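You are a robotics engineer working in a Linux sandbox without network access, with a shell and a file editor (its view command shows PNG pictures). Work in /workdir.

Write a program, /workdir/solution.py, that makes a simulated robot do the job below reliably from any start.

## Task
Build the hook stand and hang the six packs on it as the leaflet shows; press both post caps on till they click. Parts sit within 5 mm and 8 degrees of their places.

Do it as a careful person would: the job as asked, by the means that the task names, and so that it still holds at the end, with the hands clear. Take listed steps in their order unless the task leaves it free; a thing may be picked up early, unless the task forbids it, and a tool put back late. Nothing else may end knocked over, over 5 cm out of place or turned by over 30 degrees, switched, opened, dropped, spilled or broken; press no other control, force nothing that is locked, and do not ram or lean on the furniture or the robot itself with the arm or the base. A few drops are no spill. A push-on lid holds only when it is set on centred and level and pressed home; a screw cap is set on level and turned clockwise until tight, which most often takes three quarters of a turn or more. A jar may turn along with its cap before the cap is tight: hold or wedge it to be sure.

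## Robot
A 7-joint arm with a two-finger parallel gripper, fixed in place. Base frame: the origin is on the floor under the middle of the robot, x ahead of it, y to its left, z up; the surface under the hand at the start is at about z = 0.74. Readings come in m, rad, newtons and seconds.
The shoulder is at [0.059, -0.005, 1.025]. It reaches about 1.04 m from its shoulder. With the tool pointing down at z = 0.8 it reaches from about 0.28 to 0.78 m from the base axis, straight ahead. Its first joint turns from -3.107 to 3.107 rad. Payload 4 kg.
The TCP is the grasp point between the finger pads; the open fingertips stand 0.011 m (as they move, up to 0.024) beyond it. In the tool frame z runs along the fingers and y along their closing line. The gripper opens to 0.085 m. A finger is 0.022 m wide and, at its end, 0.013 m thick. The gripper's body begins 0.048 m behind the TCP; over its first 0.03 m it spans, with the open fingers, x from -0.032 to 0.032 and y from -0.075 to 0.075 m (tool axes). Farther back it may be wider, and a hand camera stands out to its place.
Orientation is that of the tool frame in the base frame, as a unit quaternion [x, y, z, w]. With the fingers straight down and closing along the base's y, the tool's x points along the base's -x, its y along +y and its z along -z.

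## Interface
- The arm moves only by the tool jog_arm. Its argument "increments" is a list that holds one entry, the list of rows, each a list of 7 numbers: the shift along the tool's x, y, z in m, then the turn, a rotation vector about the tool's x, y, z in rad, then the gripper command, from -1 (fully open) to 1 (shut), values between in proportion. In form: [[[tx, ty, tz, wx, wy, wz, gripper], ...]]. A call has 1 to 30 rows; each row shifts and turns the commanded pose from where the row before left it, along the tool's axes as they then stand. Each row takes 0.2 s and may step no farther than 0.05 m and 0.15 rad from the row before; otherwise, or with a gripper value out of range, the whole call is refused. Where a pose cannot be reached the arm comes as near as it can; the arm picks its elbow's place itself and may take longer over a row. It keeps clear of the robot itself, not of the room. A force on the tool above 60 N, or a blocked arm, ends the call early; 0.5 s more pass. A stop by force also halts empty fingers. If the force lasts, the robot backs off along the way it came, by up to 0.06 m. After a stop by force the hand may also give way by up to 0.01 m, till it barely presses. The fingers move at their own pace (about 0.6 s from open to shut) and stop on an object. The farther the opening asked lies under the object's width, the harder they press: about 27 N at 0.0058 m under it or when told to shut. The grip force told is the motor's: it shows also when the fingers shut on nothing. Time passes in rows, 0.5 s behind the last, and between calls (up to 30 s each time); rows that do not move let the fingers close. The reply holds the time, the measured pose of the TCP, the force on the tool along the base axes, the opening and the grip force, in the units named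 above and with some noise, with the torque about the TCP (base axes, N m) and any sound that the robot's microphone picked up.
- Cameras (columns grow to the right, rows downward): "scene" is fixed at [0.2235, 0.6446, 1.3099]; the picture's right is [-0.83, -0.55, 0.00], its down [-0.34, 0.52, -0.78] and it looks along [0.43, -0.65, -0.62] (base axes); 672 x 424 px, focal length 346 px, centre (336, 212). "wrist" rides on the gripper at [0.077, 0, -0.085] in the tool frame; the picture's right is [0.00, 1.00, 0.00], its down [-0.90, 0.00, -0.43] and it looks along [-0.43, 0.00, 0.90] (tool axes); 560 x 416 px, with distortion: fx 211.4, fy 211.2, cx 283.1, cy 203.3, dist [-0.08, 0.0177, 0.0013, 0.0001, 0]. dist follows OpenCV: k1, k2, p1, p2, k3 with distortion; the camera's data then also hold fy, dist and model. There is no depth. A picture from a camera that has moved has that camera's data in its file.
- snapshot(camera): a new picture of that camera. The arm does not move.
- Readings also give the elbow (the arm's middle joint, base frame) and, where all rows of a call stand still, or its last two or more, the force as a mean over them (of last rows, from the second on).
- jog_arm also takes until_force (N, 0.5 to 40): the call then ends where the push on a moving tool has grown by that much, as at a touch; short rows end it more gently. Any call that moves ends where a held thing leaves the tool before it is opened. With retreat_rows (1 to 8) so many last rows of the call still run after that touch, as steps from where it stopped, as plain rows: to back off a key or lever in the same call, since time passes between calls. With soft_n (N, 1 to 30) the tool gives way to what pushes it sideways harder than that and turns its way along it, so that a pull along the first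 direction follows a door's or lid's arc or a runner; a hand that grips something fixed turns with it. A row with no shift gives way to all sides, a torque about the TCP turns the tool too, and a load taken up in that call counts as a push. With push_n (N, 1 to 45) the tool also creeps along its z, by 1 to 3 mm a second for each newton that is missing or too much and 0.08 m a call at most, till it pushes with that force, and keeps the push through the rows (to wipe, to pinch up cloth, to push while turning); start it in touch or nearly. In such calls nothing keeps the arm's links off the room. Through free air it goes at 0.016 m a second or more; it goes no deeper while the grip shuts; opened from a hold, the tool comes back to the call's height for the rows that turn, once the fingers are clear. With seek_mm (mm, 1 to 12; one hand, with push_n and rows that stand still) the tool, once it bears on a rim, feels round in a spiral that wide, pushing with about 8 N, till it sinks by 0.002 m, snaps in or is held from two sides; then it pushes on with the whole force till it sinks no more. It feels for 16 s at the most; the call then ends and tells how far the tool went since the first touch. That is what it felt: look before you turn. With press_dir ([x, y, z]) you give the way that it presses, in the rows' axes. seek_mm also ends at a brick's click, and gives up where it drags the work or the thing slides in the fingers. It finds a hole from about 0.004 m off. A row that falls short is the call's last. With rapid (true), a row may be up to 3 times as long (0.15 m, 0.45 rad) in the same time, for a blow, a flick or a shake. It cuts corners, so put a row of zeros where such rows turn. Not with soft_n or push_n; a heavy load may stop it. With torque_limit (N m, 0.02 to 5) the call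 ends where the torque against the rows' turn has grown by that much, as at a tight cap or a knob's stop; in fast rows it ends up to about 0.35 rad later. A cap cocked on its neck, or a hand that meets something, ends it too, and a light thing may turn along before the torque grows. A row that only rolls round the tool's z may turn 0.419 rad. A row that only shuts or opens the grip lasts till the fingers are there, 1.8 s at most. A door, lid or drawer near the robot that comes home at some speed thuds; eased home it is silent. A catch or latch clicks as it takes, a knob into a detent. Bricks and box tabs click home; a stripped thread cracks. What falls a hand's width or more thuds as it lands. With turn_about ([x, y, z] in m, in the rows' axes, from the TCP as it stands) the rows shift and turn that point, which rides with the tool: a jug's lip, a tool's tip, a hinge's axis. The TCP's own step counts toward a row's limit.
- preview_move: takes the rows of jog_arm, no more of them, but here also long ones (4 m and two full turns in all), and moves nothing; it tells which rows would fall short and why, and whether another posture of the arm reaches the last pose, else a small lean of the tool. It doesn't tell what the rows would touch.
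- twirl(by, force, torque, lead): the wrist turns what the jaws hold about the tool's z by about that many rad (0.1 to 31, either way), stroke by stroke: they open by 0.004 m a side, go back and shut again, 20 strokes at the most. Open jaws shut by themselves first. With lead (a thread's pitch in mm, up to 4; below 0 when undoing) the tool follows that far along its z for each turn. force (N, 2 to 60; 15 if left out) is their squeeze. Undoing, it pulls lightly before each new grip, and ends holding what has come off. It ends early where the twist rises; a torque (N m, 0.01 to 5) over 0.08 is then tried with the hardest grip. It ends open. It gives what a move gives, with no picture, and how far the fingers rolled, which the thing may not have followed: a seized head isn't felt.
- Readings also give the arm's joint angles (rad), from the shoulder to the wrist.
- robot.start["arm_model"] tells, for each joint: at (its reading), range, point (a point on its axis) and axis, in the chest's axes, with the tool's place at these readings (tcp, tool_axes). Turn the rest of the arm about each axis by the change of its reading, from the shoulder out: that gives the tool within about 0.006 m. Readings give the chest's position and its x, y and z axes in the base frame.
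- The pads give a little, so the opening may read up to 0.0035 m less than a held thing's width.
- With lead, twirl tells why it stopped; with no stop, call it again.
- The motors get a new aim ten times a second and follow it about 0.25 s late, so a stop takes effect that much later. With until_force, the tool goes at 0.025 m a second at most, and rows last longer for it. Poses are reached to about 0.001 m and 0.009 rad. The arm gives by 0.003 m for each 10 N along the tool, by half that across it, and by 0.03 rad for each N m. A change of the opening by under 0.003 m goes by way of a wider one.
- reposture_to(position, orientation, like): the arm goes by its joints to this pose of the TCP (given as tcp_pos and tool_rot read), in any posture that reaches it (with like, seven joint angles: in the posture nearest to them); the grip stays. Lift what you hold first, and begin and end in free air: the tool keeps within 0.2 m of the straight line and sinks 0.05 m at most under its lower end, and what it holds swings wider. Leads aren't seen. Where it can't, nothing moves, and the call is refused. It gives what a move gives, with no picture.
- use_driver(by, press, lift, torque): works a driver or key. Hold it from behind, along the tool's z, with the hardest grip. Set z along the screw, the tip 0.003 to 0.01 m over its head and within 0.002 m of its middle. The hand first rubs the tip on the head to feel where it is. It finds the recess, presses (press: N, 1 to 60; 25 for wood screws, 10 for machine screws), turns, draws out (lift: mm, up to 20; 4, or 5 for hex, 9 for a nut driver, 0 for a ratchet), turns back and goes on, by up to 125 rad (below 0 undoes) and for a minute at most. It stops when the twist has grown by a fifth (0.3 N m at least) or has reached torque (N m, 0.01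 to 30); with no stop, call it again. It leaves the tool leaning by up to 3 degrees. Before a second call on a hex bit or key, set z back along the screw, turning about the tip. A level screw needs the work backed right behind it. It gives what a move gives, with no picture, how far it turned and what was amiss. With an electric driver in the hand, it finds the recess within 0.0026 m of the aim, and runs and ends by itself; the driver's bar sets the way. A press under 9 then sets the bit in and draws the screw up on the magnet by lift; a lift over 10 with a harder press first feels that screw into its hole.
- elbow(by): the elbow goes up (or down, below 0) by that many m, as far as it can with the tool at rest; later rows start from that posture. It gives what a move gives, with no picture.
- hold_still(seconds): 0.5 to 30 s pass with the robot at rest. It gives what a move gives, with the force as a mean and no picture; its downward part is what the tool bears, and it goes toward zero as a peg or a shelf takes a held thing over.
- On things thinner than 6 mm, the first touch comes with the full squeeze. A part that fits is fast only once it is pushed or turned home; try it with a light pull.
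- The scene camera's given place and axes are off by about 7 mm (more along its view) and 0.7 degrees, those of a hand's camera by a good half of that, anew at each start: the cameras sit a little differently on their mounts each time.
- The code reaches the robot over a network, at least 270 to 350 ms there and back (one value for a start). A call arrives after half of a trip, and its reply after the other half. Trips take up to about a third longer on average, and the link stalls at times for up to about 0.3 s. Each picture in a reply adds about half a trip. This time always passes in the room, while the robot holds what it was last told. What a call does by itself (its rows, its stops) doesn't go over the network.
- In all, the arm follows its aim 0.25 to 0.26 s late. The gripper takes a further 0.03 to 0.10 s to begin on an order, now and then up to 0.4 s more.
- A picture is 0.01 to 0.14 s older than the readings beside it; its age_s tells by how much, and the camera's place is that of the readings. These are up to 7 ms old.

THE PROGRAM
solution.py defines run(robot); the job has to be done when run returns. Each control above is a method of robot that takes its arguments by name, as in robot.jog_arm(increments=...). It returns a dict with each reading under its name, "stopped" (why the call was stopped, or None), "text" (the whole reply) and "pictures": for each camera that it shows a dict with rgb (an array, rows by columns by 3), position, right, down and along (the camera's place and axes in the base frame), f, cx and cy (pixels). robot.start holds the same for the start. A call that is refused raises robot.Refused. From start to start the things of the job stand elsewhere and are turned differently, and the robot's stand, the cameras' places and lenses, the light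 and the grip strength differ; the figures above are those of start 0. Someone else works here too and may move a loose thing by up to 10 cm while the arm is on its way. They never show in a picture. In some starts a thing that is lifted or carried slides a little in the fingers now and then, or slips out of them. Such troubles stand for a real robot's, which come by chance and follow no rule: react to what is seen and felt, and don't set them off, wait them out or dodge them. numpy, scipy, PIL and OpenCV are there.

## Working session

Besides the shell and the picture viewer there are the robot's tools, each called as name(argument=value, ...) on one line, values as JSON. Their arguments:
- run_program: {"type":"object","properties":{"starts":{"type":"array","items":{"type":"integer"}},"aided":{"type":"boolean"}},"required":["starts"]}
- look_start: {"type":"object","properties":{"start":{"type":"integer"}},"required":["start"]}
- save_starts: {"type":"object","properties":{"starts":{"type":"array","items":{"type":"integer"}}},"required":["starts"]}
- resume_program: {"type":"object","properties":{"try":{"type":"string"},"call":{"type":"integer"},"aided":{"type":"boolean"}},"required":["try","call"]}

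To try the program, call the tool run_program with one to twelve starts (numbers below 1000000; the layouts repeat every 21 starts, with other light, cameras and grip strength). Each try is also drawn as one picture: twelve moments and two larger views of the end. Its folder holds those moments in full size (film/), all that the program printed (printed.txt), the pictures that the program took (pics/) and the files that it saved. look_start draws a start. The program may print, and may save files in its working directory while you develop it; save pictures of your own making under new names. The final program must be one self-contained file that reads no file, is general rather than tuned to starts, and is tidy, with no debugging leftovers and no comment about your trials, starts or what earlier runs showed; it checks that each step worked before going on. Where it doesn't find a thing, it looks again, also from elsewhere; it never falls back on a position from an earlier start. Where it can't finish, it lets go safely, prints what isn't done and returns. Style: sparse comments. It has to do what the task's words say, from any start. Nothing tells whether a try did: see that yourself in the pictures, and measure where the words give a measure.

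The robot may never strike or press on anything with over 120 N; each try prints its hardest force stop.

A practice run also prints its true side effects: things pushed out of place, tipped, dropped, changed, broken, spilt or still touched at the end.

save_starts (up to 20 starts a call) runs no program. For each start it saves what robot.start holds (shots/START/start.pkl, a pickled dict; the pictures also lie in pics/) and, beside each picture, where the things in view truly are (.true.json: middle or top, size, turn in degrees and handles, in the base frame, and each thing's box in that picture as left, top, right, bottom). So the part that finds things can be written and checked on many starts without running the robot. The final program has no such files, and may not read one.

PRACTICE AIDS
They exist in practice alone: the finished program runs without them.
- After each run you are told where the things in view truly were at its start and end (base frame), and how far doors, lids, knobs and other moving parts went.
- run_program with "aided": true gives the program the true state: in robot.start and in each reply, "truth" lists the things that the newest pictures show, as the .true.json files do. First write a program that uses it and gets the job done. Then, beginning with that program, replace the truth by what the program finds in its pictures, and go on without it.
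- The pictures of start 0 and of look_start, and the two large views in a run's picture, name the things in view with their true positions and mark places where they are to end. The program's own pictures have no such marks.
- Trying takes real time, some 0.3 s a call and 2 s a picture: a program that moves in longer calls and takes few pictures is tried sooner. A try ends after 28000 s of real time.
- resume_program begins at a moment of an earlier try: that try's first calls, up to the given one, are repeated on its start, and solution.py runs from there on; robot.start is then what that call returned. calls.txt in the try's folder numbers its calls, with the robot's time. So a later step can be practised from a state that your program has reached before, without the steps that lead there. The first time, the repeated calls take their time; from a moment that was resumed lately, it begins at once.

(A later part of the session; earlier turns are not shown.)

```bash
cd /workdir && cat src/i_work.py | head -330
```

```text
# ---------------------------------------------------------------- handling parts

STEADY = {'hook': [rot(X, 0.07)] + tilted(Y, 90, -90, 135, -135), 'cap': tilted(X, 0, 90), 'post': tilted(X, 0, 90),
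          'bar': tilted(X, 0, 90), 'sign': tilted(X, 0, 90)}
SITE = bulk(box(140, (28, 52), (0, 212)), box(105, (-62, 45), (78, 200)))
PACK_RESTS = tilted(X, 0, 90) + tilted(Y, 90)


def varied(grips, cost, count):
    """The cheapest few grips that differ in the way that the hand points."""
    chosen = []
    for g in np.argsort(cost)[:np.isfinite(cost).sum()]:
        if all(np.abs(grips.T[g, :3, :3] - grips.T[k, :3, :3]).max() > 0.2 for k in chosen):
            chosen.append(g)
    return np.array(chosen[:count], int)


def grounded(kind, T):
    """T with the part's middle over the origin and its lowest point at that level."""
    T = pose(R=T[:3, :3]) @ pose(-kind.body.centre)
    return shifted(T, -Z * apply(T, kind.body.corners)[:, 2].min())


def turned_like(kind, T, like):
    middle = pose(kind.body.centre)
    return pose((T @ middle)[:3, 3], like[:3, :3]) @ inv(middle)


def barred(kind, T):
    """For each grip inf if the bench is in its way when the part rests as at T, else 0."""
    grips, poses = GRIPS[kind.name], grounded(kind, T) @ kind.some_twins
    room = [gap(hand_cloud(w), poses @ G, [(GROUND, np.eye(4))], 2 * MM).max() for G, w in zip(grips.T, grips.width)]
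    return np.where(np.array(room) > 1.5 * MM, 0, np.inf)


def cheapest(cost, stances, q):
    best = cost.argmin(0), np.arange(cost.shape[1])
    return cost[best], stances[best], q[best]


def upward(T):
    return np.stack([lifted(T, 45), T], -3)


class Handling(Scene):
    """Picking up, carrying and setting down. A path is a list of poses that lead a part to where it rests."""

    def __init__(self, robot):
        super().__init__(robot)
        self.shaken, self.grip = False, None

    def grip_costs(self, kind, path, things, firm=True):
        """For each grip its least cost on the path, with the tool's pose in the part's frame and the angles for that."""
        grips, twins = GRIPS[kind.name], kind.twins[:, None]
        cost, q = hold_costs(self.arm, path @ twins, grips.T, grips.width, things, grips.loose & firm)
        return cheapest(cost, twins @ grips.T, q)

    def skew_costs(self, part, things):
        """Like grip_costs, for a hand that is turned or leant off the part's faces: shutting it then turns the part."""
        grips, twins = GRIPS[part.kind.name], part.kind.some_twins[:, None]
        tools = part.T @ twins @ grips.T
        pads = tools[..., :3, 3] + tools[..., :3, 2] * (finger_tip(grips.width)[:, None] - 6) * MM
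        skews = tilted(Z, -30, -15, 15, 30) + tilted(unit(np.cross(part.centre, Z)), 10, 20)
        tools = np.concatenate([pose(pads) @ skew @ pose(-pads) @ tools for skew in skews])
        cost, q = hold_costs(self.arm, upward(np.eye(4))[None], tools.reshape(-1, 4, 4), np.tile(grips.width + 16, len(tools)),
                             things + [(part.kind.body, part.T)])
        return cheapest(cost.reshape(len(tools), -1) + 3, inv(part.T) @ tools, q.reshape(len(tools), -1, 7))

    def free_spots(self, part, count, shun):
        """Places on the bench with room round them, the handiest first."""
        grid = np.array([(x, y, 0) for x in range(-160, 330, 20) for y in range(-740, 250, 20)]) * MM
        things = self.obstacles(part)[1:] + [(bulk(box(150, (-110, 75), 50)), self.stand)]
        spots, costs = [], []
        for floor in (0, 8 * MM):
            points = apply(self.tray, grid) + Z * floor
            room = np.min([shape.depth(apply(inv(T), points + Z * 2 * MM)).min(1) for shape, T in things
                           if not floor or shape not in (TRAY, BOARD)], 0)
            if floor:
                room = np.minimum(room, np.minimum(np.minimum(grid[:, 0] + 0.04, 0.125 - grid[:, 0]), 0.115 - np.abs(grid[:, 1])))
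            for p, r in zip(points[room > 0.03], room[room > 0.03]):
                if shun is None or np.linalg.norm(p - shun) > 0.17:
                    spots.append(p)
                    costs.append(((np.hypot(*p[:2]) - 0.5) / 0.15) ** 2 - 40 * min(r, 0.085) + np.linalg.norm(p - part.centre))
        chosen = []
        for k in np.argsort(costs):
            if all(np.linalg.norm(spots[k] - p) > 0.07 for p in chosen):
                chosen.append(spots[k])
        return chosen[:count]

    def stopovers(self, part, shun=None):
        """For each way of resting, the poses in which the part can be set down, each with its twins."""
        kind = part.kind
        for spots, rest in itertools.product(np.array_split(self.free_spots(part, 16, shun), 4), STEADY.get(kind.name, PACK_RESTS)):
            T = grounded(kind, rest)
            yaws = np.arange(0, 360 if rest[2, 2] < 0.5 else 360 / len(kind.twins), 30) * DEG
            poses = (pose(np.reshape(spots, (-1, 1, 3))) @ rot(Z, yaws) @ T).reshape(-1, 4, 4)
            clear = gap(shape_cloud(kind.body), lifted(poses, 7), self.obstacles(part), 10 * MM) > 4 * MM
            poses = poses[clear & (apply(inv(self.tray) @ poses, kind.body.corners)[:, :, 0].min(1, initial=1) > -0.195)]
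            if len(poses):
                yield poses[:, None] @ kind.some_twins

    def stop_costs(self, stops, grips, widths, things):
        """The cost of each grip at each twin of each stopover."""
        cost = hold_costs(self.arm, upward(stops.reshape(-1, 4, 4)), grips, widths, things)[0]
        lying = np.arccos(np.clip(stops[..., 2, 2], -1, 1))
        return cost.reshape(*stops.shape[:2], len(grips)) + 0.6 * lying[..., None]

    def pick_costs(self, part, path, *gone):
        grips, things = GRIPS[part.kind.name], self.obstacles(part, *gone)
        cost, stance, q = self.grip_costs(part.kind, path, things)
        if ((cost + grips.cost).min() > 4.5 or part.failed) and not part.slot:
            options = self.grip_costs(part.kind, path, things, False), self.skew_costs(part, things)
            cost, stance, q = cheapest(*map(np.array, zip(*options)))
        for g in part.failed:
            cost = cost + 2 * (np.abs(grips.T[:, :3, :3] - grips.T[g, :3, :3]).max((1, 2)) < 0.3)
        return cost + grips.cost, stance, q

    def plan(self, part, pick, place_cost, shun):
        """The cheapest way to bring the part on: its cost, the first grip, and a stopover or None.

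        pick and place_cost are what each grip costs where the part is and where it is to go.
        """
        grips, things = GRIPS[part.kind.name], self.obstacles(part) + [(SITE, self.stand)]
        g = (pick + np.minimum(place_cost, 99)).argmin()
        cost, stop = pick[g] + place_cost[g] if shun is None else np.inf, None
        indirect = np.minimum(place_cost, 8 + barred(part.kind, np.eye(4))) if cost > 7 else None
        for tried, stops in enumerate(self.stopovers(part, shun) if cost > 7 else ()):
            if cost < (9 if tried < 3 else 13) and tried:
                break
            onward = (place_cost if stops[0, 0, 2, 2] > 0.5 else indirect) + grips.cost
            unusable = barred(part.kind, stops[0, 0])
            down, up = varied(grips, pick + unusable, 6), varied(grips, onward + unusable, 10)
            if not len(down):
                continue
            first = self.stop_costs(stops, grips.T[down], grips.width[down], things) + pick[down]
            total, able = np.full(len(stops), 30.0), np.isfinite(first).any((1, 2))
            if len(up) and able.any():
                second = self.stop_costs(stops[able], grips.T[up], grips.width[up], things) + onward[up]
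                total[able] = np.minimum(second.min((1, 2)), 30)
            total += 2 + first.min((1, 2))
            k = total.argmin()
            if total[k] < cost:
                twin, j = divmod(first[k].argmin(), len(down))
                cost, g, stop = total[k], down[j], stops[k, twin]
        return cost, g, stop

    def roomiest(self, openings, way):
        """The first of the openings that leaves the hand room on its way, else the one that leaves most."""
        return max(openings, key=lambda w: gap(hand_cloud(w), way, self.obstacles()[1:], 3.5 * MM).min())

    def pick(self, part, path, g, stance, q):
        """Takes hold of the part with grip g, the tool at stance in the part's frame, and runs the path backwards.

        Says whether the part sits in the fingers as the grip has it; a hand that comes askew may fail to turn it.
        """
        arm, kind = self.arm, part.kind
        grip, width = GRIPS[kind.name].T[g], GRIPS[kind.name].width[g]
        way = np.array([part.T @ stance @ at(z=-back) for back in (0, 15, 30, BACK)])
        wide = self.roomiest(width + np.array((22, 16, 12, 8, 28)), way)
        arm.fingers(wide)
        arm.approach(way[-1], q)
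        pic = arm.look()
        judge = self.judge(kind, part.pics + [pic], part)
        T = judge.trim(part.T, judge.pics)[0]
        here, mark = judge.fit(T, [pic])
        note('pick', kind.name, g, mark, np.array(kind.off(here, T)) * 1000, twist(inv(part.T) @ T) * 1000, part=(part, T))  #dbg
        if mark < min(part.least, SURE) or kind.off(here, T)[0] > 5 * MM:
            raise part.missed('the part has moved')
        T = turned_like(kind, T, part.T) if part.slot else self.settled(part, kind.aligned(T, part.T))
        path, part.T, goal = T @ inv(part.T) @ path, T, T @ stance
        arm.line(goal @ at(z=15 - BACK))
        arm.line(goal, until_force=5, step=0.01)
        blocked = arm.stopped and apart(goal, arm.T)[0] > 3 * MM
        if not arm.stopped:
            arm.settle(goal)
        if not blocked:
            arm.fingers(0)
        note('grip', blocked, width, arm.opening, arm.reply['finger_force'], arm.force, twist(inv(goal) @ arm.T) * 1000)  #dbg
        square, askew = arm.opening < width + 2.5, kind.off(goal @ inv(grip), T)[1] > 0.1
        if blocked or arm.opening < max(width - 4.5, 1) or not (square or askew and arm.opening < width + 12):
            part.failed.append(g)
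            arm.fingers(wide)
            arm.line(goal @ at(z=-BACK))
            raise part.missed('the fingers did not get hold of the part')
        hold = grip @ untwist(twist(inv(goal) @ arm.T) * [1, 0, 1, 0, 1, 0]) if square else inv(T) @ arm.T
        self.held, self.grip, arm.load = part, g, (kind.body, inv(hold))
        self.vacate(part)
        if not arm.line(*(path[-2::-1] @ inv(T) @ arm.T), until_force=15, step=0.01):
            note('stuck', arm.stopped, arm.force)  #dbg
            arm.pause()
            part.failed.append(g)
            arm.line(goal, until_force=5, step=0.01)
            self.release()
            raise part.missed('the part is caught')
        part.least, part.duds = SURE, []
        if self.slipped():
            self.check_hold(arm.look())
            arm.line(lifted(arm.T, 35), until_force=10)
        return square

    def slipped(self):
        """Whether the fingers have come to hold a thinner piece of the part."""
        return self.arm.opening < GRIPS[self.held.kind.name].width[self.grip] - 4.5

    def vacate(self, part):
        if part.slot:
            part.slot.part, part.slot.done, self.shaken = None, False, True
        part.slot = None

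    def bring(self, path, twins):
        """Carries the held part to the start of the path; gives the twin of it that is to be run."""
        arm = self.arm
        paths, grip = path @ np.array(twins)[:, None], inv(arm.load[1])
        cost, q = hold_costs(arm, paths, grip[None], [round(arm.opening)], self.obstacles(), need=0.3 * MM)
        k = cost[:, 0].argmin()
        if not np.isfinite(cost[k, 0]):
            raise Trouble('the part cannot be put there as it is held')
        arm.approach(paths[k, 0] @ grip, q[k, 0])
        return twins[k]

    def check_hold(self, pic):
        """Sees whether the part has slid or swung in the fingers; gives the share of its edges that were found."""
        def attempt(start, shift, spin, reach, favour):
            A, share = fit(kind.edges, start, [pic], (shift, 0.3, shift, 0.3, spin, 0.3), tool, reach=reach)
            return [(share + favour, A)] * (share > 0.4)

        kind, tool = self.held.kind, pic.tool
        T, down = tool @ self.arm.load[1], unit(tool[:3, 1] * tool[2, 1] - Z)
        slides = shifted(T, np.outer(range(0, 70, 5), down) * MM)
        if self.slipped():
            room = gap(hand_cloud(self.arm.opening + 4), inv(slides) @ tool, [(kind.body, np.eye(4))])
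            slides = slides[np.argmax(room > -0.5 * MM):]
        T = slides[0]
        tight, share = fit(kind.edges, T, [pic], (0.7, 0.2, 0.7, 0.3, 1, 0.3), tool)
        found = [(share + 0.06, tight)] + attempt(T, 5, 8, 24, 0)
        for start in slides[:5]:
            found += attempt(start, 2, 1.5, 8, 0.03)
        share, best = max(found, key=lambda f: f[0] - 15 * kind.off(f[1], T)[0])
        if share < CERTAIN:
            pads = tool @ at(z=finger_tip(self.arm.opening) - 6)
            for swing in tilted(Y, *both_ways(20, 40, 60, 80)):
                found += attempt(pads @ swing @ inv(pads) @ T, 5, 8, 24, -0.05)
            share, best = max(found, key=lambda f: f[0])
        note('in hand', found[0][0], share, twist(inv(tool) @ best @ inv(self.arm.load[1])) * 1000, part=(self.held, best))  #dbg
        self.arm.load = (kind.body, inv(tool) @ best)
        return share

    def release(self):
        arm, part = self.arm, self.held
        arm.ease()
        part.T, part.pics = arm.T @ arm.load[1], []
        wide = self.roomiest(arm.opening + np.array((10, 8, 6)), arm.T @ np.array([at(z=-back) for back in (0, 15, 30)]))
        arm.load = self.held = None
        arm.fingers(wide)
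        arm.line(arm.T @ at(z=-25), until_force=8, step=0.01)
        arm.line(arm.T @ at(z=25 - BACK))

    def set_down(self, T):
        arm = self.arm
        self.bring(upward(T), [np.eye(4)])
        self.check_hold(arm.look())
        tool = T @ inv(arm.load[1])
        if arm.line(lifted(tool, 12), until_force=4):
            arm.line(lifted(tool, -10), until_force=2, step=0.002)
        note('set down', arm.stopped, twist(inv(T) @ arm.T @ arm.load[1]) * 1000)  #dbg
        self.release()

    def set_aside(self):
        """Sets the held part down at the best free place, if need be in a way in which it will tip over."""
        arm, part = self.arm, self.held
        part.T, part.doubts = arm.T @ arm.load[1], 3
        for stops in self.stopovers(part):
            cost = self.stop_costs(stops, inv(arm.load[1])[None], [round(arm.opening)], self.obstacles())
            if np.isfinite(cost.min()):
                return self.set_down(stops.reshape(-1, 4, 4)[cost.argmin()])
        low = apply(part.T, part.kind.body.corners)[:, 2].min()
        poses = np.array([pose(spot + Z * (0.06 - low)) @ rot(Z, yaw) @ pose(-part.centre * [1, 1, 0]) @ arm.T
                          for spot in self.free_spots(part, 4, None) for yaw in np.arange(8) * np.pi / 4])
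        k, q = arm.choose(poses, np.arange(len(poses)) // 8 * 0.3)
        if k is not None:
            arm.travel(q)
        self.let_down()

    def let_down(self):
        self.arm.line(lifted(self.arm.T, -400), until_force=2, step=0.005)
        self.release()

    def empty_hand(self):
        """After trouble: leaves the hand empty. Gives the part that fell from it, if one did."""
        arm = self.arm
        for put in (self.set_aside, self.set_aside, self.let_down):
            with contextlib.suppress(Trouble):
                arm.pause()
                if arm.load:
                    put()
            if not arm.load:
                break
        fallen, self.held, arm.load = self.held, None, None
        if fallen:
            fallen.T, fallen.last = None, arm.T[:3, 3]
        if fallen and fallen.kind.name == 'post':
            with contextlib.suppress(Trouble):
                arm.line(lifted(arm.T, 60), until_force=8)
        return fallen


# ---------------------------------------------------------------- the job

class Slot:
    """A place on the stand: the kind of part, where it ends in the stand's frame, and how far above it sets off."""

    def __init__(self, step, name, x, y, z, rise=0):
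        self.step, self.kind, self.goal, self.rise = step, KINDS[name], at(x, y, z), rise
        self.hangs, self.clips, self.column = not rise, name in ('hook', 'sign'), x
        self.part, self.done = None, False


COLUMNS = (('blue', -80), ('orange', 0), ('green', 80))
CLIPPED = dict(loose=(1.5, 1, 1, 1, 1, 2), pivot=Z * CLIP_DEPTH * MM)
DROOP = at(z=CLIP_DEPTH) @ rot(X, 0.045) @ at(z=-CLIP_DEPTH)
SLIDE = 15 * MM
PATIENCE = 40


def leaflet_steps():
    return ([Slot('a post', 'post', x, POST_Y, POST_Z, 90) for x in (-POST_X, POST_X)]
            + [Slot('the notched bar', 'bar', 0, POST_Y, BAR_Z, 56)]
            + [Slot('a post cap', 'cap', x, POST_Y, CAP_Z, 25) for x in (-POST_X, POST_X)]
```

```bash
cd /workdir && cat src/i_work.py | tail -n +331
```

```text
            + [Slot('a hook', 'hook', x, POST_Y, CLIP_Z, 40) for _, x in COLUMNS]
            + [Slot(f'the {row} {colour} pack', colour, x, y, PACK_Z)
               for row, y in (('rear', 9), ('front', -25)) for colour, x in COLUMNS]
            + [Slot('the header sign', 'sign', 0, POST_Y, CLIP_Z, 42)])


class Job(Handling):
    def __init__(self, robot):
        super().__init__(robot)
        self.slots = leaflet_steps()

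    def hook_of(self, slot):
        return next(s.part for s in self.slots if s.kind.name == 'hook' and s.column == slot.column)

    def later(self, slot):
        return [s.part for s in self.slots[self.slots.index(slot) + 1:] if s.part]

    def in_front(self, slot):
        """The packs that have to be off before the slot can be filled or emptied."""
        return [part for part in self.later(slot) if part.slot.hangs and part.slot.column == slot.column]

    def way_in(self, slot):
        if not slot.hangs:
            return self.top @ slot.goal @ np.array([at(z=slot.rise), at()])
        root, bend, tip, rest = apply(self.hook_of(slot).T, np.r_[ROD, [(0, slot.goal[1, 3] / MM - POST_Y, ROD[0, 2])]] * MM)
        R = axes_from(Z, np.cross(root - bend, Z))
        holes = [tip - R[:, 1] * 35 * MM, tip - R[:, 1] * 3 * MM, bend + Z * MM, rest, rest - Z * (HOLE_RADIUS - ROD_RADIUS - 1) * MM]
        return np.array([pose(hole, R) @ at(z=-HOLE_Z) for hole in holes])

    def way_out(self, part):
        """The path by which a part came to where it is."""
        if not part.slot:
            return upward(part.T)
        if not part.slot.hangs:
            return np.array([lifted(part.T, part.slot.rise), part.T])
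        return np.array([*(part.kind.aligned(T, part.T) for T in self.way_in(part.slot)[:3]), lifted(part.T, 4), part.T])

    def blocker(self, cost, point, suspects):
        """One of the fewest suspects whose going brings cost(*gone) down; those on the stand go only if they must."""
        far = {part: np.linalg.norm(part.centre - point) - part.kind.body.radius for part in suspects if not part.lost
               and (not part.slot or part.slot.hangs or part.slot.clips)}
        gone = sorted([part for part in sorted(far, key=far.get)[:9] if far[part] < 0.17],
                      key=lambda part: (self.slots.index(part.slot) if part.slot else 99, -far[part]))
        least = cost(*gone)
        for part in list(gone) if np.isfinite(least) else ():
            others = [other for other in gone if other is not part]
            now = cost(*others)
            if now < (30 if part.slot else max(least + 3, 7)):
                gone, least = others, now if part.slot else least
        return gone[-1] if gone and np.isfinite(least) else None

    def take(self, part, place_cost, shun=None, depth=0):
        """Picks the part up, or else moves what is in its way; says whether it is now held as place_cost wishes."""
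        path = self.way_out(part)
        pick, stance, q = self.pick_costs(part, path)
        if pick.min() > 9 and depth < 2:
            other = self.blocker(lambda *gone: self.pick_costs(part, path, *gone)[0].min(), part.centre,
                                 self.loose() + self.later(part.slot) if part.slot else [p for p in self.parts if p is not part])
            note('blocked', part.kind.name, pick.min(), other and other.kind.name)  #dbg
            if other:
                self.move(other, part.centre, depth + 1)
                return False
        if not np.isfinite(pick.min()):
            raise part.missed('there is no room for the hand')
        cost, g, stop = self.plan(part, pick, place_cost, shun)
        note('plan', part.kind.name, cost, g, stop is not None, np.isfinite(place_cost).sum(), place_cost.min())  #dbg
        if not self.pick(part, path, g, stance[g], q[g]) or not np.isfinite(cost):
            self.set_aside()
        elif stop is not None:
            self.set_down(stop)
        return self.held is not None

    def move(self, part, point, depth=0):
        """Takes a step towards having the part stand free, away from the point."""
        if part.slot:
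            part = ([part] + self.in_front(part.slot))[-1]
        else:
            self.locate(part)
            self.check_neighbours(part)
        note('move', part.kind.name, bool(part.slot))  #dbg
        self.take(part, np.zeros(len(GRIPS[part.kind.name].T)), point, depth)

    def fetch(self, slot):
        """Takes a step towards having a part for the slot in hand; says whether it is, and held so that it can go in."""
        def place_costs(*gone):
            return self.grip_costs(kind, way_in, self.obstacles(*gone))[0]

        def effort(part):
            if part.lost:
                return 60
            if kind.name == 'post':
                return np.linalg.norm(part.centre - way_in[-1, :3, 3])
            pick = self.pick_costs(part, upward(part.T))[0]
            return min((pick + place_cost).min(), pick.min() + 8, 50)

        kind, way_in = slot.kind, self.way_in(slot)
        choice, place_cost = [part for part in self.loose() if part.kind is kind], place_costs()
        part = min(choice, key=effort) if len(choice) > 1 else choice[0]
        self.locate(part)
        self.check_neighbours(part)
        place_cost, point = place_costs(part), apply(way_in[-1], kind.body.centre)
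        other = next((other for other in self.loose(part) if not other.lost
                      and gap(shape_cloud(kind.body), way_in, [(other.kind.body, other.T)]).min() < 8 * MM), None)
        if not other and place_cost.min() > 7:
            other = self.blocker(lambda *gone: place_costs(part, *gone).min(), point, self.loose(part) + self.later(slot))
        if other:
            self.move(other, point)
            return False
        if not np.isfinite(place_cost.min()):
            raise Trouble('the hand cannot get to its place')
        return self.take(part, place_cost)

    def push_in(self, slot, tools):
        """Pushes the held part down into its slot; says whether it got to the bottom, as far as touch can tell."""
        def push(aside):
            arm.line(shifted(tools[-1], along * aside + down * slack), until_force=22 if cap else 10, step=0.004)
            note('in', aside * 1000, bool(arm.stopped), twist(inv(tools[-1]) @ arm.T) * 1000, arm.force, arm.clicked)  #dbg
            return short()

        def probe(aside):
            arm.line(*[shifted(tools[-1], along * x - down * (max(depths.values()) + 7 * MM))
                       for x in ((arm.aim[:3, 3] - tools[-1, :3, 3]) @ along, aside)], until_force=10, step=0.005)
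            return push(aside)

        def short():
            return (tools[-1, :3, 3] - arm.T[:3, 3]) @ down

        arm, cap, along, down = self.arm, slot.kind.name == 'cap', self.top[:3, 0], -self.top[:3, 2]
        arm.clicked, slack = False, 2 * SLIDE if slot.kind.name == 'post' else SLIDE
        depths = {0: push(0)}
        if cap and arm.clicked:
            return True
        if depths[0] < SLIDE / 2 - slack:
            return False
        if slot.clips and 3 * MM < depths[0] < SLIDE:
            # Either it stands on a tooth of the bar or it has slid in the fingers.
            for aside in np.array((4, -4, 8, -8)) * MM:
                depths[aside] = probe(aside)
                if depths[aside] < depths[0] - 3 * MM:
                    return True
            return probe(0) < max(depths.values()) - 2 * MM
        if short() > 3 * MM:
            arm.jog(np.zeros((3, 6)), push_n=14, seek_mm=5, press_dir=(down @ arm.T[:3, :3]).tolist())
            note('seek', arm.stopped, short() * 1000, arm.force, arm.clicked)  #dbg
        return (arm.clicked or short() < 6 * MM) if cap else short() < slack

    def thread(self, tools):
        """Runs the held pack along its hook; says whether it got to its place."""
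        arm = self.arm
        before = between(tools[0], tools[1], 4)[2]
        if arm.line(before, until_force=3):
            arm.settle(before, [0 * X, apply(arm.load[1], Z * HOLE_Z * MM)])
        arm.line(*tools[1:], until_force=3, step=0.005)
        note('thread', bool(arm.stopped), (arm.T[:3, 3] - tools[-1, :3, 3]) @ self.stand[:3, :3] * 1000, arm.force)  #dbg
        return np.linalg.norm(arm.T[:2, 3] - tools[-1, :2, 3]) < 2 * MM

    def seat(self, slot):
        arm, sure = self.arm, False
        for _ in range(3):
            twin = self.bring(self.way_in(slot), slot.kind.twins)
            pic, before = arm.look(), arm.load[1]
            if self.check_hold(pic) < 0.4 and len(self.held.failed) < 2:
                self.held.failed.append(self.grip)
                raise Trouble('the part is not held as it should be')
            if apart(before, arm.load[1])[1] > 8 * DEG:
                continue
            if not sure and not self.check_stand([pic]):
                sure = True
                continue
            tools = self.way_in(slot) @ twin @ inv(arm.load[1])
            arm.line(tools[0], until_force=5)
            if not slot.hangs:
                arm.settle(tools[0], [0 * X, arm.load[1][:3, 3]])
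            if self.thread(tools) if slot.hangs else self.push_in(slot, tools):
                slot.part, self.held.slot = self.held, slot
                return self.release()
            arm.pause()
            behind = [T for T in tools[-2::-1] if not slot.hangs or (T[:3, 3] - arm.T[:3, 3]) @ self.stand[:3, 1] < 0]
            arm.line(*behind or [tools[0]], until_force=15, step=0.01)
            sure = False
        raise Trouble('the part does not go in')

    def press(self, slot):
        """Presses a cap home with the shut fingertips."""
        arm, grip = self.arm, at(z=20 + finger_tip(0)) @ rot(X, np.pi)
        paths = upward(self.top @ slot.goal) @ np.array(ROUND)[:, None]
        cost, q = hold_costs(arm, paths, grip[None], [0], self.obstacles(slot.part))
        k = cost[:, 0].argmin()
        if not np.isfinite(cost[k, 0]):
            raise Trouble('the cap is out of reach')
        arm.fingers(0)
        arm.approach(paths[k, 0] @ grip, q[k, 0])
        arm.line(lifted(paths[k, 1], -10) @ grip, until_force=5, step=0.004)
        if arm.stopped:
            arm.jog(np.zeros((8, 6)), push_n=32)
        note('press', arm.stopped, (arm.T[2, 3] - (paths[k, 1] @ grip)[2, 3]) * 1000, arm.force, arm.clicked)  #dbg
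        arm.line(paths[k, 0] @ grip)

    def sight(self, slot, pics, *starts):
        """Where the pictures show a slot's part, its mark, and whether it sits well."""
        kind = slot.kind
        goal = self.way_in(slot)[-1] @ (DROOP if kind.name == 'hook' else at(z=-1) if slot.hangs else at())
        judge = self.judge(kind, pics, slot.part)
        T, mark = max([judge.trim(goal, pics, **(CLIPPED if slot.clips else {}))] + [judge.trim(T, pics) for T in starts],
                      key=lambda f: f[1])
        far, angle = kind.off(T, goal)
        note('sight', kind.name, mark, far * 1000, angle / DEG, twist(inv(goal) @ kind.aligned(T, goal)) * 1000, part=(slot.part, T))  #dbg
        good = mark > 0.2 and far < 3.8 * MM and angle < 5.5 * DEG
        if slot.hangs and angle < 25 * DEG:
            T = turned_like(kind, T, goal)
        return goal if good and kind.name != 'hook' else T, mark, good

    def verify(self, slot, pics):
        """Sees whether a part sits in its slot, from more sides if need be; one that is not there at all is lost."""
        part = slot.part
        for again in (False, True):
            if again:
                pics = pics + self.portraits(part, 2, 0.8, pics)
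                self.check_stand(pics)
            self.follow_lean(pics)
            if slot.hangs:
                hook = self.hook_of(slot)
                T, mark, good = self.sight(hook.slot, pics)
                hook.T = T if good else hook.T
            T, mark, slot.done = self.sight(slot, pics, *[part.T] * again)
            if slot.done:
                break
        part.T, part.pics = T, pics
        if mark < 0.2:
            for other in self.in_front(slot) * (slot.kind.name == 'hook') + [part]:
                self.vacate(other)
                other.T, other.last = None, other.centre

    def fill(self, slot):
        """Takes the next step towards having the slot filled."""
        note('---', slot.step)  #dbg
        if slot.part or self.in_front(slot):
            return self.move(slot.part or self.in_front(slot)[-1], self.stand[:3, 3])
        if not self.fetch(slot):
            return
        self.seat(slot)
        cap = slot.kind.name == 'cap'
        for _ in range(2):
            if cap and not self.arm.clicked:
                self.press(slot)
        clicked, pics = self.arm.clicked, self.portraits(slot.part, 2, 0.7)
        self.verify(slot, pics)
        if cap and slot.part:
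            slot.done = clicked
        for other in self.slots:
            if other.hangs and other.done and other is not slot and abs(other.column - slot.column) < 100:
                _, mark, good = self.sight(other, pics)
                self.shaken |= mark > 0.35 and not good
        self.shaken |= all(s.done for s in self.slots)

    def review(self):
        """Looks over all that hangs on the bar."""
        note('review')  #dbg
        for slot in self.slots:
            if slot.clips and slot.part:
                pics = self.portraits(slot.part, 2, 0.7)
                for part in [slot.part] + self.in_front(slot):
                    if part.slot:
                        self.verify(part.slot, pics)
        self.shaken = False

    def endangered(self, part):
        """Whether a loose part is where the stand will be, or could hardly be gripped once that is up."""
        if np.linalg.norm(part.centre - self.stand[:3, 3]) > 0.33:
            return False
        free, built = (self.grip_costs(part.kind, upward(part.T), self.fixed + [(BASE, self.stand)] + site)[0].min()
                       for site in ([], [(SITE, self.stand)]))
        note('site', part.kind.name, free, built)  #dbg
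        return built > free + 2.5 or gap(shape_cloud(part.kind.body), part.T[None], [(SITE, self.stand)])[0] < 10 * MM

    def advance(self):
        """Does the next thing that needs doing."""
        if self.shaken:
            return self.review()
        for part in self.loose():
            if part.doubts and not part.lost:
                part.doubts = part.doubts - 1 if self.endangered(part) else 0
                if part.doubts:
                    return self.move(part, self.stand[:3, 3])
        self.fill(next(slot for slot in self.slots if not slot.done))

    def build(self):
        most, patience, reason = 0, PATIENCE, 'the work gets no further'
        while self.shaken or not all(slot.done for slot in self.slots):
            if patience < 0:
                raise Trouble(reason)
            try:
                self.advance()
            except Trouble as trouble:
                note('TROUBLE', trouble, self.arm.stopped)  #dbg
                patience, reason, self.shaken, fallen = patience - 3, str(trouble), True, self.empty_hand()
                if fallen:
                    with contextlib.suppress(Trouble):
                        self.locate(fallen)
            done = sum(slot.done for slot in self.slots)
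            most, patience = (done, PATIENCE) if done > most else (most, patience - 1)

    def withdraw(self):
        """Lets go of what is held and takes the hand up, clear of everything."""
        self.empty_hand()
        if self.stand is not None:
            self.arm.view(self.stand[:3, 3], 0.48)


def run(robot):
    job = Job(robot)
    try:
        job.survey()
        job.build()
    except Trouble as trouble:
        print(f'Stopped: {trouble}. Not done:', ', '.join(slot.step for slot in job.slots if not slot.done))
    try:
        job.withdraw()
    except Trouble as trouble:
        print(f'The hand could not be taken clear: {trouble}.')
```

```bash
cd /workdir && cat src/h_job.py src/g_grips.py
```

```text
# ---------------------------------------------------------------- what is where

COUNTS = {'sign': 1, 'blue': 2, 'green': 2, 'orange': 2, 'cap': 2, 'bar': 1, 'hook': 3}
WEAK, SURE, CERTAIN = 0.18, 0.3, 0.42
LOW, TALL = (bulk(box(3000, 3000, (-500, top))) for top in (112, 215))


class Part:
    """A part of the kit. A lost one is sought round the point last; its old pose is still kept clear of.

    doubts counts down the tries that are left to get it out of the stand's way. least is the mark that shows it to
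    be still at its place. failed and duds are the grips by which and the places at which it could not be taken.
    """

    def __init__(self, kind, T=None, last=None):
        self.kind, self.T, self.last, self.least = kind, T, last, SURE
        self.slot, self.pics, self.failed, self.duds = None, [], [], []
        self.doubts = 0 if kind.name in ('post', 'bar', 'sign') else 6

    @property
    def lost(self):
        return self.last is not None

    @property
    def centre(self):
        return self.last if self.lost else apply(self.T, self.kind.body.centre)

    def missed(self, reason):
        """Notes a vain try at taking the part; gives the trouble to raise."""
        self.duds.append(self.centre)
        return Trouble(reason)

    def worth(self, mark, T):
        """A sighting's mark, less what speaks against its place."""
        centre = apply(T, self.kind.body.centre)
        doubts = sum(np.linalg.norm(centre - dud) < 0.04 for dud in self.duds)
        return mark * 0.75 ** (doubts * (mark < 0.6)) if mark > WEAK else 0


class Scene:
    """What is where, and the looking that it takes to know."""

    def __init__(self, robot):
        self.arm = Arm(robot, self.obstacles, self.clutter, self.hazard)
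        self.fixed, self.parts, self.held = [(bulk(box(3000, 3000, (-100, 300))), pose(Z * TABLE))], [], None
        self.stand = self.top = self.tray = self.board = self.leaflet = self.bench = None

    def things(self, *but):
        return [(part.kind.body, part.T) for part in self.parts if part.T is not None and part not in (self.held, *but)]

    def obstacles(self, *but):
        return self.fixed + ([] if self.stand is None else [(BASE, self.stand)]) + self.things(*but)

    def clutter(self):
        """Up to where things may stand that are not known."""
        return [(TALL if any(part.lost and part.kind.name == 'post' for part in self.parts) else LOW, pose(Z * TABLE))]

    def hazard(self, points):
        """How ill a part would land from each of the points: off the bench's edge, or in the stand."""
        over_stand = (np.abs(apply(inv(self.stand), points)[:, :2]) < (0.15, 0.07)).all(1)
        return 6 * soft(-apply(inv(self.tray), points)[:, 0], 0.165, 0.08) + 1.5 * over_stand

    def loose(self, *but):
        return [part for part in self.parts if not part.slot and part not in (self.held, *but)]

    def has(self, name):
        """How many parts of that kind are on the stand."""
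        return sum(part.kind.name == name for part in self.parts if part.slot)

    def judge(self, kind, pics, *but):
        """A judge that is not misled by known things which hide the kind or look like it."""
        others = self.things(*but, *[part for part in self.parts if part.lost])
        others += {'hook': [(RACK, self.tray), (LEAFLET, self.leaflet)], 'post': [(RACK, self.tray), (LEAFLET, self.leaflet)],
                   'bar': [(BASE, self.stand), (LEAFLET, self.leaflet)], 'sign': [(STRIP, self.stand)]}.get(kind.name, [])
        if self.arm.load:
            others += [(self.arm.load[0], pic.tool @ self.arm.load[1]) for pic in pics]
        return Judge(kind, pics, others, [(TRAY_FACE, self.tray), (BOARD_FACE, self.board), (BASE, self.stand)])

    def views(self, *wishes):
        pics = [self.arm.view(target, distance, **options) for target, distance, options in wishes]
        return [pic for pic in pics if pic]

    def close_ups(self, point, count, distance, slant, besides=(), **options):
        pics = []
        for _ in range(count):
            pics += self.views((point, distance, dict(slant=slant, besides=[*besides, *pics], **options)))
        return pics

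    def portraits(self, part, count=2, slant=0.5, besides=()):
        """Close-ups of a part, from across its length and past what stands about."""
        kind = part.kind
        return self.close_ups(apply(part.T, kind.body.centre), count, 0.13 + 0.7 * kind.body.radius, slant, besides,
                              hiders=self.obstacles(part), length=part.T[:3, :3] @ kind.length)

    def search(self, kind, pics, area, count=1, props=()):
        """Parts of the kind that are not known yet, as (pose, mark); none that would be inside a fixture."""
        found = self.judge(kind, pics).search(area, count + (5 if kind.name == 'hook' else 3), count, props)
        return [(T, mark) for T, mark in found if self.bench.holds(T[:3, 3])
                and LEAFLET.depth(apply(inv(self.leaflet) @ T, [kind.body.centre])).min() > -10 * MM
                and gap(shape_cloud(kind.body), T[None], self.fixed[3:])[0] > -12 * MM]

    def find_base(self, pics):
        area = Area(pose(Z * TABLE), (-0.1, 0.85), (-0.75, 0.8), 5 * MM)
        for bearing, radius in ((12, 0.45), (55, 0.45), (-35, 0.45), (30, 0.6), (-10, 0.6), (75, 0.4)):
            pics += self.views((apply(rot(Z, bearing * DEG), [radius, 0, TABLE]), 0.5, {}))
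            balance(self.arm.lens, pics, area.points(2), 0.6)
            for T, mark in Judge(KINDS['base'], pics, []).search(area, 7)[:1]:
                note('base', mark)  #dbg
                if mark > 0.25:
                    return T
        raise Trouble('the base is nowhere to be seen')

    def find_fixtures(self, pics):
        """The tray lies left of the base, the board right of it and the leaflet behind."""
        def facing_out(T, out):
            return T if T[:3, 0] @ out > 0 else T @ HALF_TURN[0]

        base, others = self.stand[:3, 3], [(BASE, self.stand)]
        radial = pose(base) @ rot(Z, heading(base))
        found = Judge(KINDS['tray'], pics, others).search(Area(radial, (-0.25, 0.35), (0.15, 0.45), 8 * MM), 2)
        if not found or found[0][1] < SURE:
            return False
        self.tray = facing_out(found[0][0], base)
        found = Judge(KINDS['board'], pics, others).search(Area(self.tray, (-0.15, 0.15), (-0.75, -0.45), 8 * MM), 2)
        if not found or found[0][1] < SURE:
            return False
        self.board = facing_out(found[0][0], self.tray[:3, 0])
        judge, near = Judge(KINDS['leaflet'], pics, []), facing(pics, apply(self.tray @ at(210, -300), PANEL.centre), 6)
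        if not near:
            return False
        grid = np.array([self.tray @ at(x, y) @ rot(Z, a) for x in range(140, 300, 12) for y in range(-440, -170, 12) for a in (-0.1, 0, 0.1)])
        self.leaflet, mark = judge.trim(judge.polish(grid[judge.cover(grid, near).argmax()], near, 0.4), near)
        note('fixtures', found[0][1], mark)  #dbg
        return mark > SURE

    def set_fixtures(self):
        self.bench = Area(self.tray, (-0.27, 0.4), (-0.8, 0.3))
        self.fixed = [(GROUND, pose(Z * TABLE)), (BOARD, self.board), (LEAFLET, self.leaflet)] + [
            (shape, self.tray) for shape in (TRAY, RACK, SHELVES, NEXT_BENCH)]

    def survey(self):
        arm, pics = self.arm, []
        arm.line(lifted(arm.T, max(1100 - arm.T[2, 3] / MM, 1)))
        self.stand = self.find_base(pics)
        base = self.stand[:3, 3]
        for spread, out, far in ((30, 0.1, 0.5), (42, 0.0, 0.52), (20, 0.15, 0.46)):
            pics += self.views(*[(apply(rot(Z, k * spread * DEG), base + unit(base * [1, 1, 0]) * out * (k == 0)), far, {})
                                 for k in (1, 0, -1)])
            balance(arm.lens, pics, Area(pose(base) @ rot(Z, heading(base)), (-0.12, 0.15), (-0.35, 0.35)).points(3))
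            self.stand, = calibrate(arm.lens, [(KINDS['base'].edges, self.stand)], pics)
            if self.find_fixtures(pics):
                break
        else:
            raise Trouble('the tray, the board and the leaflet are not all to be seen')
        self.set_fixtures()
        self.fixed += [(LOW, pose(Z * TABLE)), (bulk(box(180, (-100, 40), (0, 210))), self.board)]
        places = [(-170, -600), (90, -580), (-190, -380), (-190, -150), (-190, 90), (60, 130), (190, 60), (110, -90)]
        pics += self.views(*[(apply(self.tray @ at(*place), 0 * X), 0.33, {}) for place in places])
        out = heading(self.tray[:3, 0])
        pics += self.views(*[(base + self.tray[:3, 1] * aside, far, dict(roll=out + roll, wish=Z + self.tray[:3, :2] @ lean))
                             for aside, far, roll, lean in ((0.05, 0.24, np.pi / 2, (0, 0)), (0, 0.3, np.pi, (0, 0)),
                                                            (0, 0.3, 0.0, (-0.5, 0)), (-0.04, 0.24, -np.pi / 2, (0, 0.3)))])
        balance(arm.lens, pics, Area(self.tray, (-0.2, 0.18), (-0.76, -0.12)).points(3))
        self.stand, self.tray, self.board = calibrate(
            arm.lens, [(KINDS[name].edges, T) for name, T in (('base', self.stand), ('tray', self.tray), ('board', self.board))], pics)
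        self.leaflet = Judge(KINDS['leaflet'], pics, []).trim(self.leaflet, facing(pics, apply(self.leaflet, PANEL.centre), 6))[0]
        self.set_fixtures()
        self.top, self.parts = self.stand, [Part(KINDS['post'], self.board @ T) for T in HOLDERS]
        unsure = []
        for name, count in COUNTS.items():
            found = self.search(KINDS[name], pics, self.bench, count)
            note(name, *[mark for _, mark in found])  #dbg
            for T, mark in (found + [(None, 0)] * count)[:count]:
                self.parts.append(Part(KINDS[name], T) if mark > 0.15 else Part(KINDS[name], last=base))
                unsure += self.parts[-1:] * bool(mark < CERTAIN)
        for part in unsure:
            with contextlib.suppress(Trouble):
                self.locate(part)
        note('survey', dump=self)  #dbg

    def settled(self, part, T):
        """T without a lean that the part cannot have. A post's edges tell little of its height, so it is let down."""
        kind, middle = part.kind, pose(part.kind.body.centre)
        if kind.name != 'hook' and T[2, 2] > np.cos((12 if kind.name in ('cap', 'sign') else 4) * DEG):
            T = pose((T @ middle)[:3, 3], axes_from(Z, T[:3, 0])) @ inv(middle)
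        if kind.name != 'post':
            return T
        if T[2, 2] > 0.9:
            return shifted(T, -Z * self.judge(kind, []).ground(T, 1)[1].min())
        pivot, pitches = pose(apply(T, Z * 0.08)), tilted(unit(np.cross(T[:3, 2], Z)), *sorted(range(-6, 7), key=abs))
        poses = np.array([lifted(pivot @ pitch @ inv(pivot) @ T, mm) for mm in range(-10, 1) for pitch in pitches])
        k = np.argmax(gap(shape_cloud(POST), poses, self.obstacles(part), 1 * MM) > -0.7 * MM)
        return poses[k] if k >= len(pitches) else T

    def inspect(self, part):
        """Looks closely at where a loose part is thought to be; gives its mark, its pose and the pictures."""
        kind, low = part.kind, apply(part.T, part.kind.body.corners)[:, 2].min()
        foot = np.r_[apply(part.T, kind.body.centre)[:2], low if low > TABLE + 0.06 else TABLE]
        pics = self.portraits(part)
        judge = self.judge(kind, pics, part)
        found = [judge.trim(part.T, pics)]
        if kind.name != 'post' or found[0][1] < SURE or part.T[2, 2] < 0.9:
            found.append(judge.near(foot))
            if part.lost and max(mark for _, mark in found) < 0.6:
                found += [judge.refine([part.T], pics), judge.propped(foot, self.obstacles(part))]
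        T, mark = max(found, key=lambda f: f[1])
        if kind.name == 'post' and T[2, 2] < 0.9:
            T, mark = judge.lengthwise(T)
        note('inspect', kind.name, *[f[1] for f in found], part=(part, self.settled(part, T)))  #dbg
        return mark, self.settled(part, T), pics

    def berths(self, part):
        """The free holders and sockets near a lost post: it may have dropped into one, where it is hard to make out."""
        places = [self.board @ T for T in HOLDERS] + [self.stand @ at(x, POST_Y, POST_Z) for x in (-POST_X, POST_X)]
        taken = [other.centre for other in self.parts if other.kind is part.kind and not other.lost]
        return [T for T in places if part.kind.name == 'post' and np.linalg.norm((T[:3, 3] - part.last)[:2]) < 0.07
                and all(np.linalg.norm(apply(T, POST.centre) - centre) > 0.02 for centre in taken)]

    def candidates(self, part):
        """Poses that look like a lost part: round its last place, on top of the stand and all over the bench."""
        yield from self.berths(part)
        below, aloft, pics = np.r_[part.last[:2], TABLE], apply(self.stand, Z * 0.17), []
        places = [apply(self.tray @ at(x, y), 0 * X) for x in (-170, 20, 200) for y in range(150, -760, -220)]
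        places = [aloft] * self.has('bar') + sorted(places, key=lambda p: np.linalg.norm(p - below))
        for place, slant in [(below, 0.3), (below, 0.75)] + [(place, 0.3) for place in places]:
            pics = pics[-4:] + self.close_ups(place, 2, 0.3, slant, pics[-2:], hiders=self.obstacles(part))
            area = Area(pose(place), (-0.22, 0.22), (-0.22, 0.22))
            for T, mark in self.search(part.kind, pics, area, 1, self.obstacles(part))[:3]:
                note('candidate', part.kind.name, mark, T[:3, 3], part=(part, T))  #dbg
                if mark > WEAK:
                    yield T

    def locate(self, part):
        """Makes sure where a loose part is. A faint likeness is taken only when nothing better turns up."""
        found = [] if part.lost else [self.inspect(part)]
        if part.lost or part.worth(*found[0][:2]) < part.least:
            part.last, part.doubts, old = part.centre, 6 * (part.kind.name != 'post'), part.T
            for T in self.candidates(part):
                part.T = T
                found.append(self.inspect(part))
                part.T = old
                if part.worth(*found[-1][:2]) > CERTAIN:
                    break
        found = [f for f in found if part.worth(*f[:2])]
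        if not found:
            raise Trouble(f'a {part.kind.name} part is nowhere to be seen')
        mark, part.T, part.pics = max(found, key=lambda f: part.worth(*f[:2]))
        part.last, part.least = None, min(SURE, 0.7 * mark)

    def check_neighbours(self, part):
        """Looks in a part's close-ups whether the loose parts beside it still lie as they did."""
        for other in self.loose(part):
            if other.lost or np.linalg.norm(other.centre - part.centre) > 0.07 + other.kind.body.radius:
                continue
            T, mark = self.judge(other.kind, part.pics, other).trim(other.T, part.pics)
            note('neighbour', other.kind.name, mark, other.kind.off(T, other.T)[0] * 1000, part=(other, T))  #dbg
            if mark < SURE or other.kind.off(T, other.T)[0] > 3 * MM:
                self.locate(other)

    def check_stand(self, pics):
        """Says whether the stand is where it was; if not, it is found anew, with all that is on it."""
        kind = KINDS['base']
        T, share = self.judge(kind, pics).fit(self.stand, pics)
        shift = np.linalg.norm(apply(T, STRIP.corners) - apply(self.stand, STRIP.corners), axis=1).max()
        note('stand', share, shift * 1000, twist(inv(self.stand) @ T) * 1000)  #dbg
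        if share > 0.65 and shift < (3 if self.has('bar') else 1.5) * MM:
            return True
        pics = self.close_ups(self.stand[:3, 3], 2, 0.42, 0.3)
        T, share = self.judge(kind, pics).fit(self.stand, pics, 10)
        if share < 0.7:
            judge = self.judge(kind, pics, *[part for part in self.parts if part.slot])
            found = [judge.trim(self.stand, pics)] + judge.search(Area(self.stand, (-0.2, 0.2), (-0.2, 0.2), 5 * MM), 4)
            T, mark = max(found, key=lambda f: f[1])
            if mark < 0.25:
                raise Trouble('the stand is nowhere to be seen')
        self.move_stand(T)
        pics += self.close_ups(self.stand[:3, 3], 2, 0.3, 0.3)
        judge = self.judge(kind, pics)
        T, share = max((judge.fit(self.stand @ at(x), pics, 10) for x in (0, -15, 15)), key=lambda f: f[1])
        note('stand anew', share, twist(inv(self.stand) @ T) * 1000)  #dbg
        if share > 0.55:
            self.move_stand(T)
        self.follow_lean(pics)
        return False

    def move_stand(self, T):
        self.move_top(T @ inv(self.stand) @ self.top)
        self.stand = T

    def move_top(self, T):
        motion, self.top = untwist(twist(T @ inv(self.top))), untwist(twist(T))
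        for part in self.parts:
            if part.slot:
                part.T = motion @ part.T

    def follow_lean(self, pics):
        """The posts have play in their sockets, so the top of the stand leans as it is loaded."""
        if self.has('cap') < 2:
            return
        others = self.things(*[part for part in self.parts if part.kind.name in ('post', 'bar', 'cap')])
        others += [(self.arm.load[0], pic.tool @ self.arm.load[1]) for pic in pics if self.arm.load]
        pivot = at(0, POST_Y, 27)
        frames = [self.top @ pivot @ lean for lean in tilted(X, 0, 1.2, -1.2)]
        T, share = max((fit([(BAR_IN_PLACE, 'dark'), (CAPS_IN_PLACE, 'red')], F @ inv(pivot), pics,
                            (1.5, 0.1, 0.1, 0.7, 0.05, 0.5), F, others) for F in frames), key=lambda f: f[1])
        note('lean', share, apply(inv(self.stand) @ T, np.array([0, 40, 172]) * MM) * 1000)  #dbg
        if share > 0.3:
            self.move_top(T)


# ---------------------------------------------------------------- grips

LOOSE = 4


class Grips:
    """The ways to hold a shape, as tool poses in its frame.

    A family gives the points to hold, the closing line, the width there, the turns in degrees about that line,
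    how far the fingertips go past the point, and a cost. From a cost of LOOSE on, a grip is only good for moving.
    """

    def __init__(self, shape, *families):
        rows = []
        for points, closing, width, angles, depths, cost in families:
            down = Y if closing[2] else -Z
            for (k, point), angle, (j, depth), side in itertools.product(enumerate(points), angles, enumerate(depths), (1, -1)):
                z, y = turn(closing * angle * DEG) @ down, closing * side
                T = pose((point + z * (depth - finger_tip(width))) * MM, np.c_[np.cross(y, z), y, z])
                way_in = np.array([T @ at(z=-back) for back in (0, 15, 35)])
                if gap(hand_cloud(width + 8), way_in, [(shape, np.eye(4))]).min() > 2 * MM and (
                        gap(hand_cloud(width + 1), T[None], [(shape, np.eye(4))])[0] > 0.2 * MM):
                    rows.append((T, width, cost + 0.25 * (k + j) + 0.6 * abs(angle) * DEG * (cost < LOOSE), cost >= LOOSE))
        self.T, self.width, self.cost, self.loose = map(np.array, zip(*rows))


def both_ways(*angles):
    return sorted({s * a for a in angles for s in (1, -1)})


PACK_GRIPS = Grips(PACK, ([(0, 0, 56), (0, 0, 44), (0, 0, 33)], X, 50, (0, 10, 20, 25, 30, 35, 40, 50, 60, 75, 90, 110, 180), (14, 8, 3), 0),
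                   ([(0, 0, 64)], X, 50, (0, 10, 20, 25), (6, 3.5), 0.7),
                   ([(0, -4, 48), (0, -4, 33)], X, 50, (30, 40, 50, 60, 120, 130, 140, 150), (4,), 0.7),
                   ([(0, 0, 20), (0, 0, 10)], X, 50, (45, 60, 75, 90, 110, 130), (8, 3), 1),
                   ([(0, 0, 52), (0, 0, 38)], Y, 20, (0, 10, 20, 30, 45, 60, 90, 120), (14, 6), 0.8))
GRIPS = {
    'post': Grips(POST, ([(0, 0, 138), (0, 0, 115)], X, 16, (0, 15, 30, 45, 60, 75, 90), (12, 6), 0),
                  ([(0, 0, 125), (0, 0, 85)], X, 16, (90, 75, 60, 45), (3, -2), 1.5),
                  ([(0, 0, 85), (0, 0, 130), (0, 0, 30)], X, 16, (40, 65, 90, 115, 140), (5, 0, -3), 5)),
    'bar': Grips(BAR, ([(0, 0, 14), (40, 0, 14)], Y, 6, both_ways(0, 15, 30, 45), (9, 4), 0),
                 ([(20, 0, 14.5), (60, 0, 14.5)], Z, 29, both_ways(0, 20, 40, 140, 160, 180), (8, 3), 2)),
    'cap': Grips(CAP, ([(0, 0, 11)], X, 22, (0, 15, 30, 45, 55, 90, 125, 135), (7, 4, 1), 0),
                 ([(0, 0, 7)], X, 22, (125, 135, 145, 180), (4, 1, -2), 4)),
    'hook': Grips(HOOK, ([(0, 0, 22), (0, 0, 25)], Y, 12.8, both_ways(0, 15, 30, 45), (7, 3), 0),
                  *[([(s * 4, 0, z)], Y, 12.8, s * np.array(angles), (7, 3), 0.3) for s in (-1, 1)
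                    for z, angles in ((16, (30, 40, 50)), (21, (45, 60, 75)), (25, (75, 90, 105, 120)))],
                  ([(0, 0, 30)], X, 19, both_ways(0, 15, 30, 45), (10,), 2),
                  *[([(s * 6.5, 0, 24)], Y, 12.8, [s * 135], (7, 3), 4) for s in (-1, 1)],
                  ([(0, 0, 20.5)], Z, 41, both_ways(60, 75, 90, 105, 120), (5,), 4),
                  *[([(0, -30, 8), (0, -65, 8)], way, 5, both_ways(*angles) if way[2] else both_ways(*np.subtract(angles, 90), 180),
                     (depth,), 5) for way in (X, Z, unit(X + Z), unit(X - Z)) for angles, depth in (((70, 90, 110), 3), ((45, 135), -3))]),
    'sign': Grips(SIGN, ([(0, 0, 80), (30, 0, 80)], Y, 4, both_ways(0, 15, 30, 45), (12,), 0),
                  ([(40, 0, 14), (40, 0, 19)], X, 20, both_ways(45, 55, 65, 75, 90, 110, 130), (2, -1, -4), 4)),
    'blue': PACK_GRIPS, 'orange': PACK_GRIPS, 'green': PACK_GRIPS}
BACK = 60


def hold_costs(arm, paths, grips, widths, things, skip=False, need=1.5 * MM):
    """For each path of a part and each grip, the cost of holding it along the path and the angles at its end.

    The open hand must also get away backwards from the end. The cost is inf where this cannot be done, and for the
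    grips to skip.
    """
    tools = (paths[:, None] @ grips[None, :, None]).reshape(-1, paths.shape[1], 4, 4)
    width, end = np.tile(widths, len(paths)), tools[:, -1]
    far = np.linalg.norm(end[:, :3, 3] - arm.kin.hand * end[:, :3, 2] - arm.kin.shoulder, axis=1)
    least = np.where((end[:, 2, 2] > 0.05) | (far > arm.kin.upper + arm.kin.fore) | np.resize(skip, len(end)), -1, 12 * MM)
    checks = [(end, 8, 0), (end, 0, 0), (end @ at(z=-20), 8, 0), (end @ at(z=-40), 10, 2 * MM), (end @ at(z=-BACK), 12, 5 * MM)]
    for poses, wider, spare in checks + [(tools[:, k], 0, 0) for k in range(paths.shape[1] - 1)]:
        for w in np.unique(width[least > need]):
            some = np.nonzero((least > need) & (width == w))[0]
            least[some] = np.minimum(least[some], gap(hand_cloud(w + wider), poses[some], things + COLUMN, 12 * MM + spare) - spare)
    cost, angles = np.full(len(end), np.inf), np.zeros((len(end), 7))
    some = np.nonzero(least > need)[0]
    if len(some):
        q, strain = arm.kin.postures(end[some], arm.q, 2)
        i, k = np.nonzero(np.isfinite(strain))
        if len(i):
            chain = [q[i, k]]
            for poses in (end @ at(z=-BACK), tools[:, 0]):
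                near, reached = arm.kin.solve(poses[some[i]], q[i, k], 5, relax=False)
                strain[i, k] += np.where(reached & (np.abs(near - q[i, k]).max(1) < 0.8), 0.5 * arm.kin.strain(near), np.inf)
                chain.append(near)
            room = arm_gap(arm.kin.forward(np.concatenate(chain))[1], things + MAST).reshape(3, -1).min(0)
            strain[i, k] += np.where(room > 6 * MM, 0, np.inf)
        lean = np.arccos(np.clip(-end[some, 2, 2], -1, 1))
        cost[some] = 0.6 * strain.min(1) + 0.8 * lean ** 2 + 3 * np.exp(-(least[some] - need) / (1.7 * MM))
        angles[some] = q[np.arange(len(some)), strain.argmin(1)]
    return cost.reshape(len(paths), -1), angles.reshape(len(paths), -1, 7)
```

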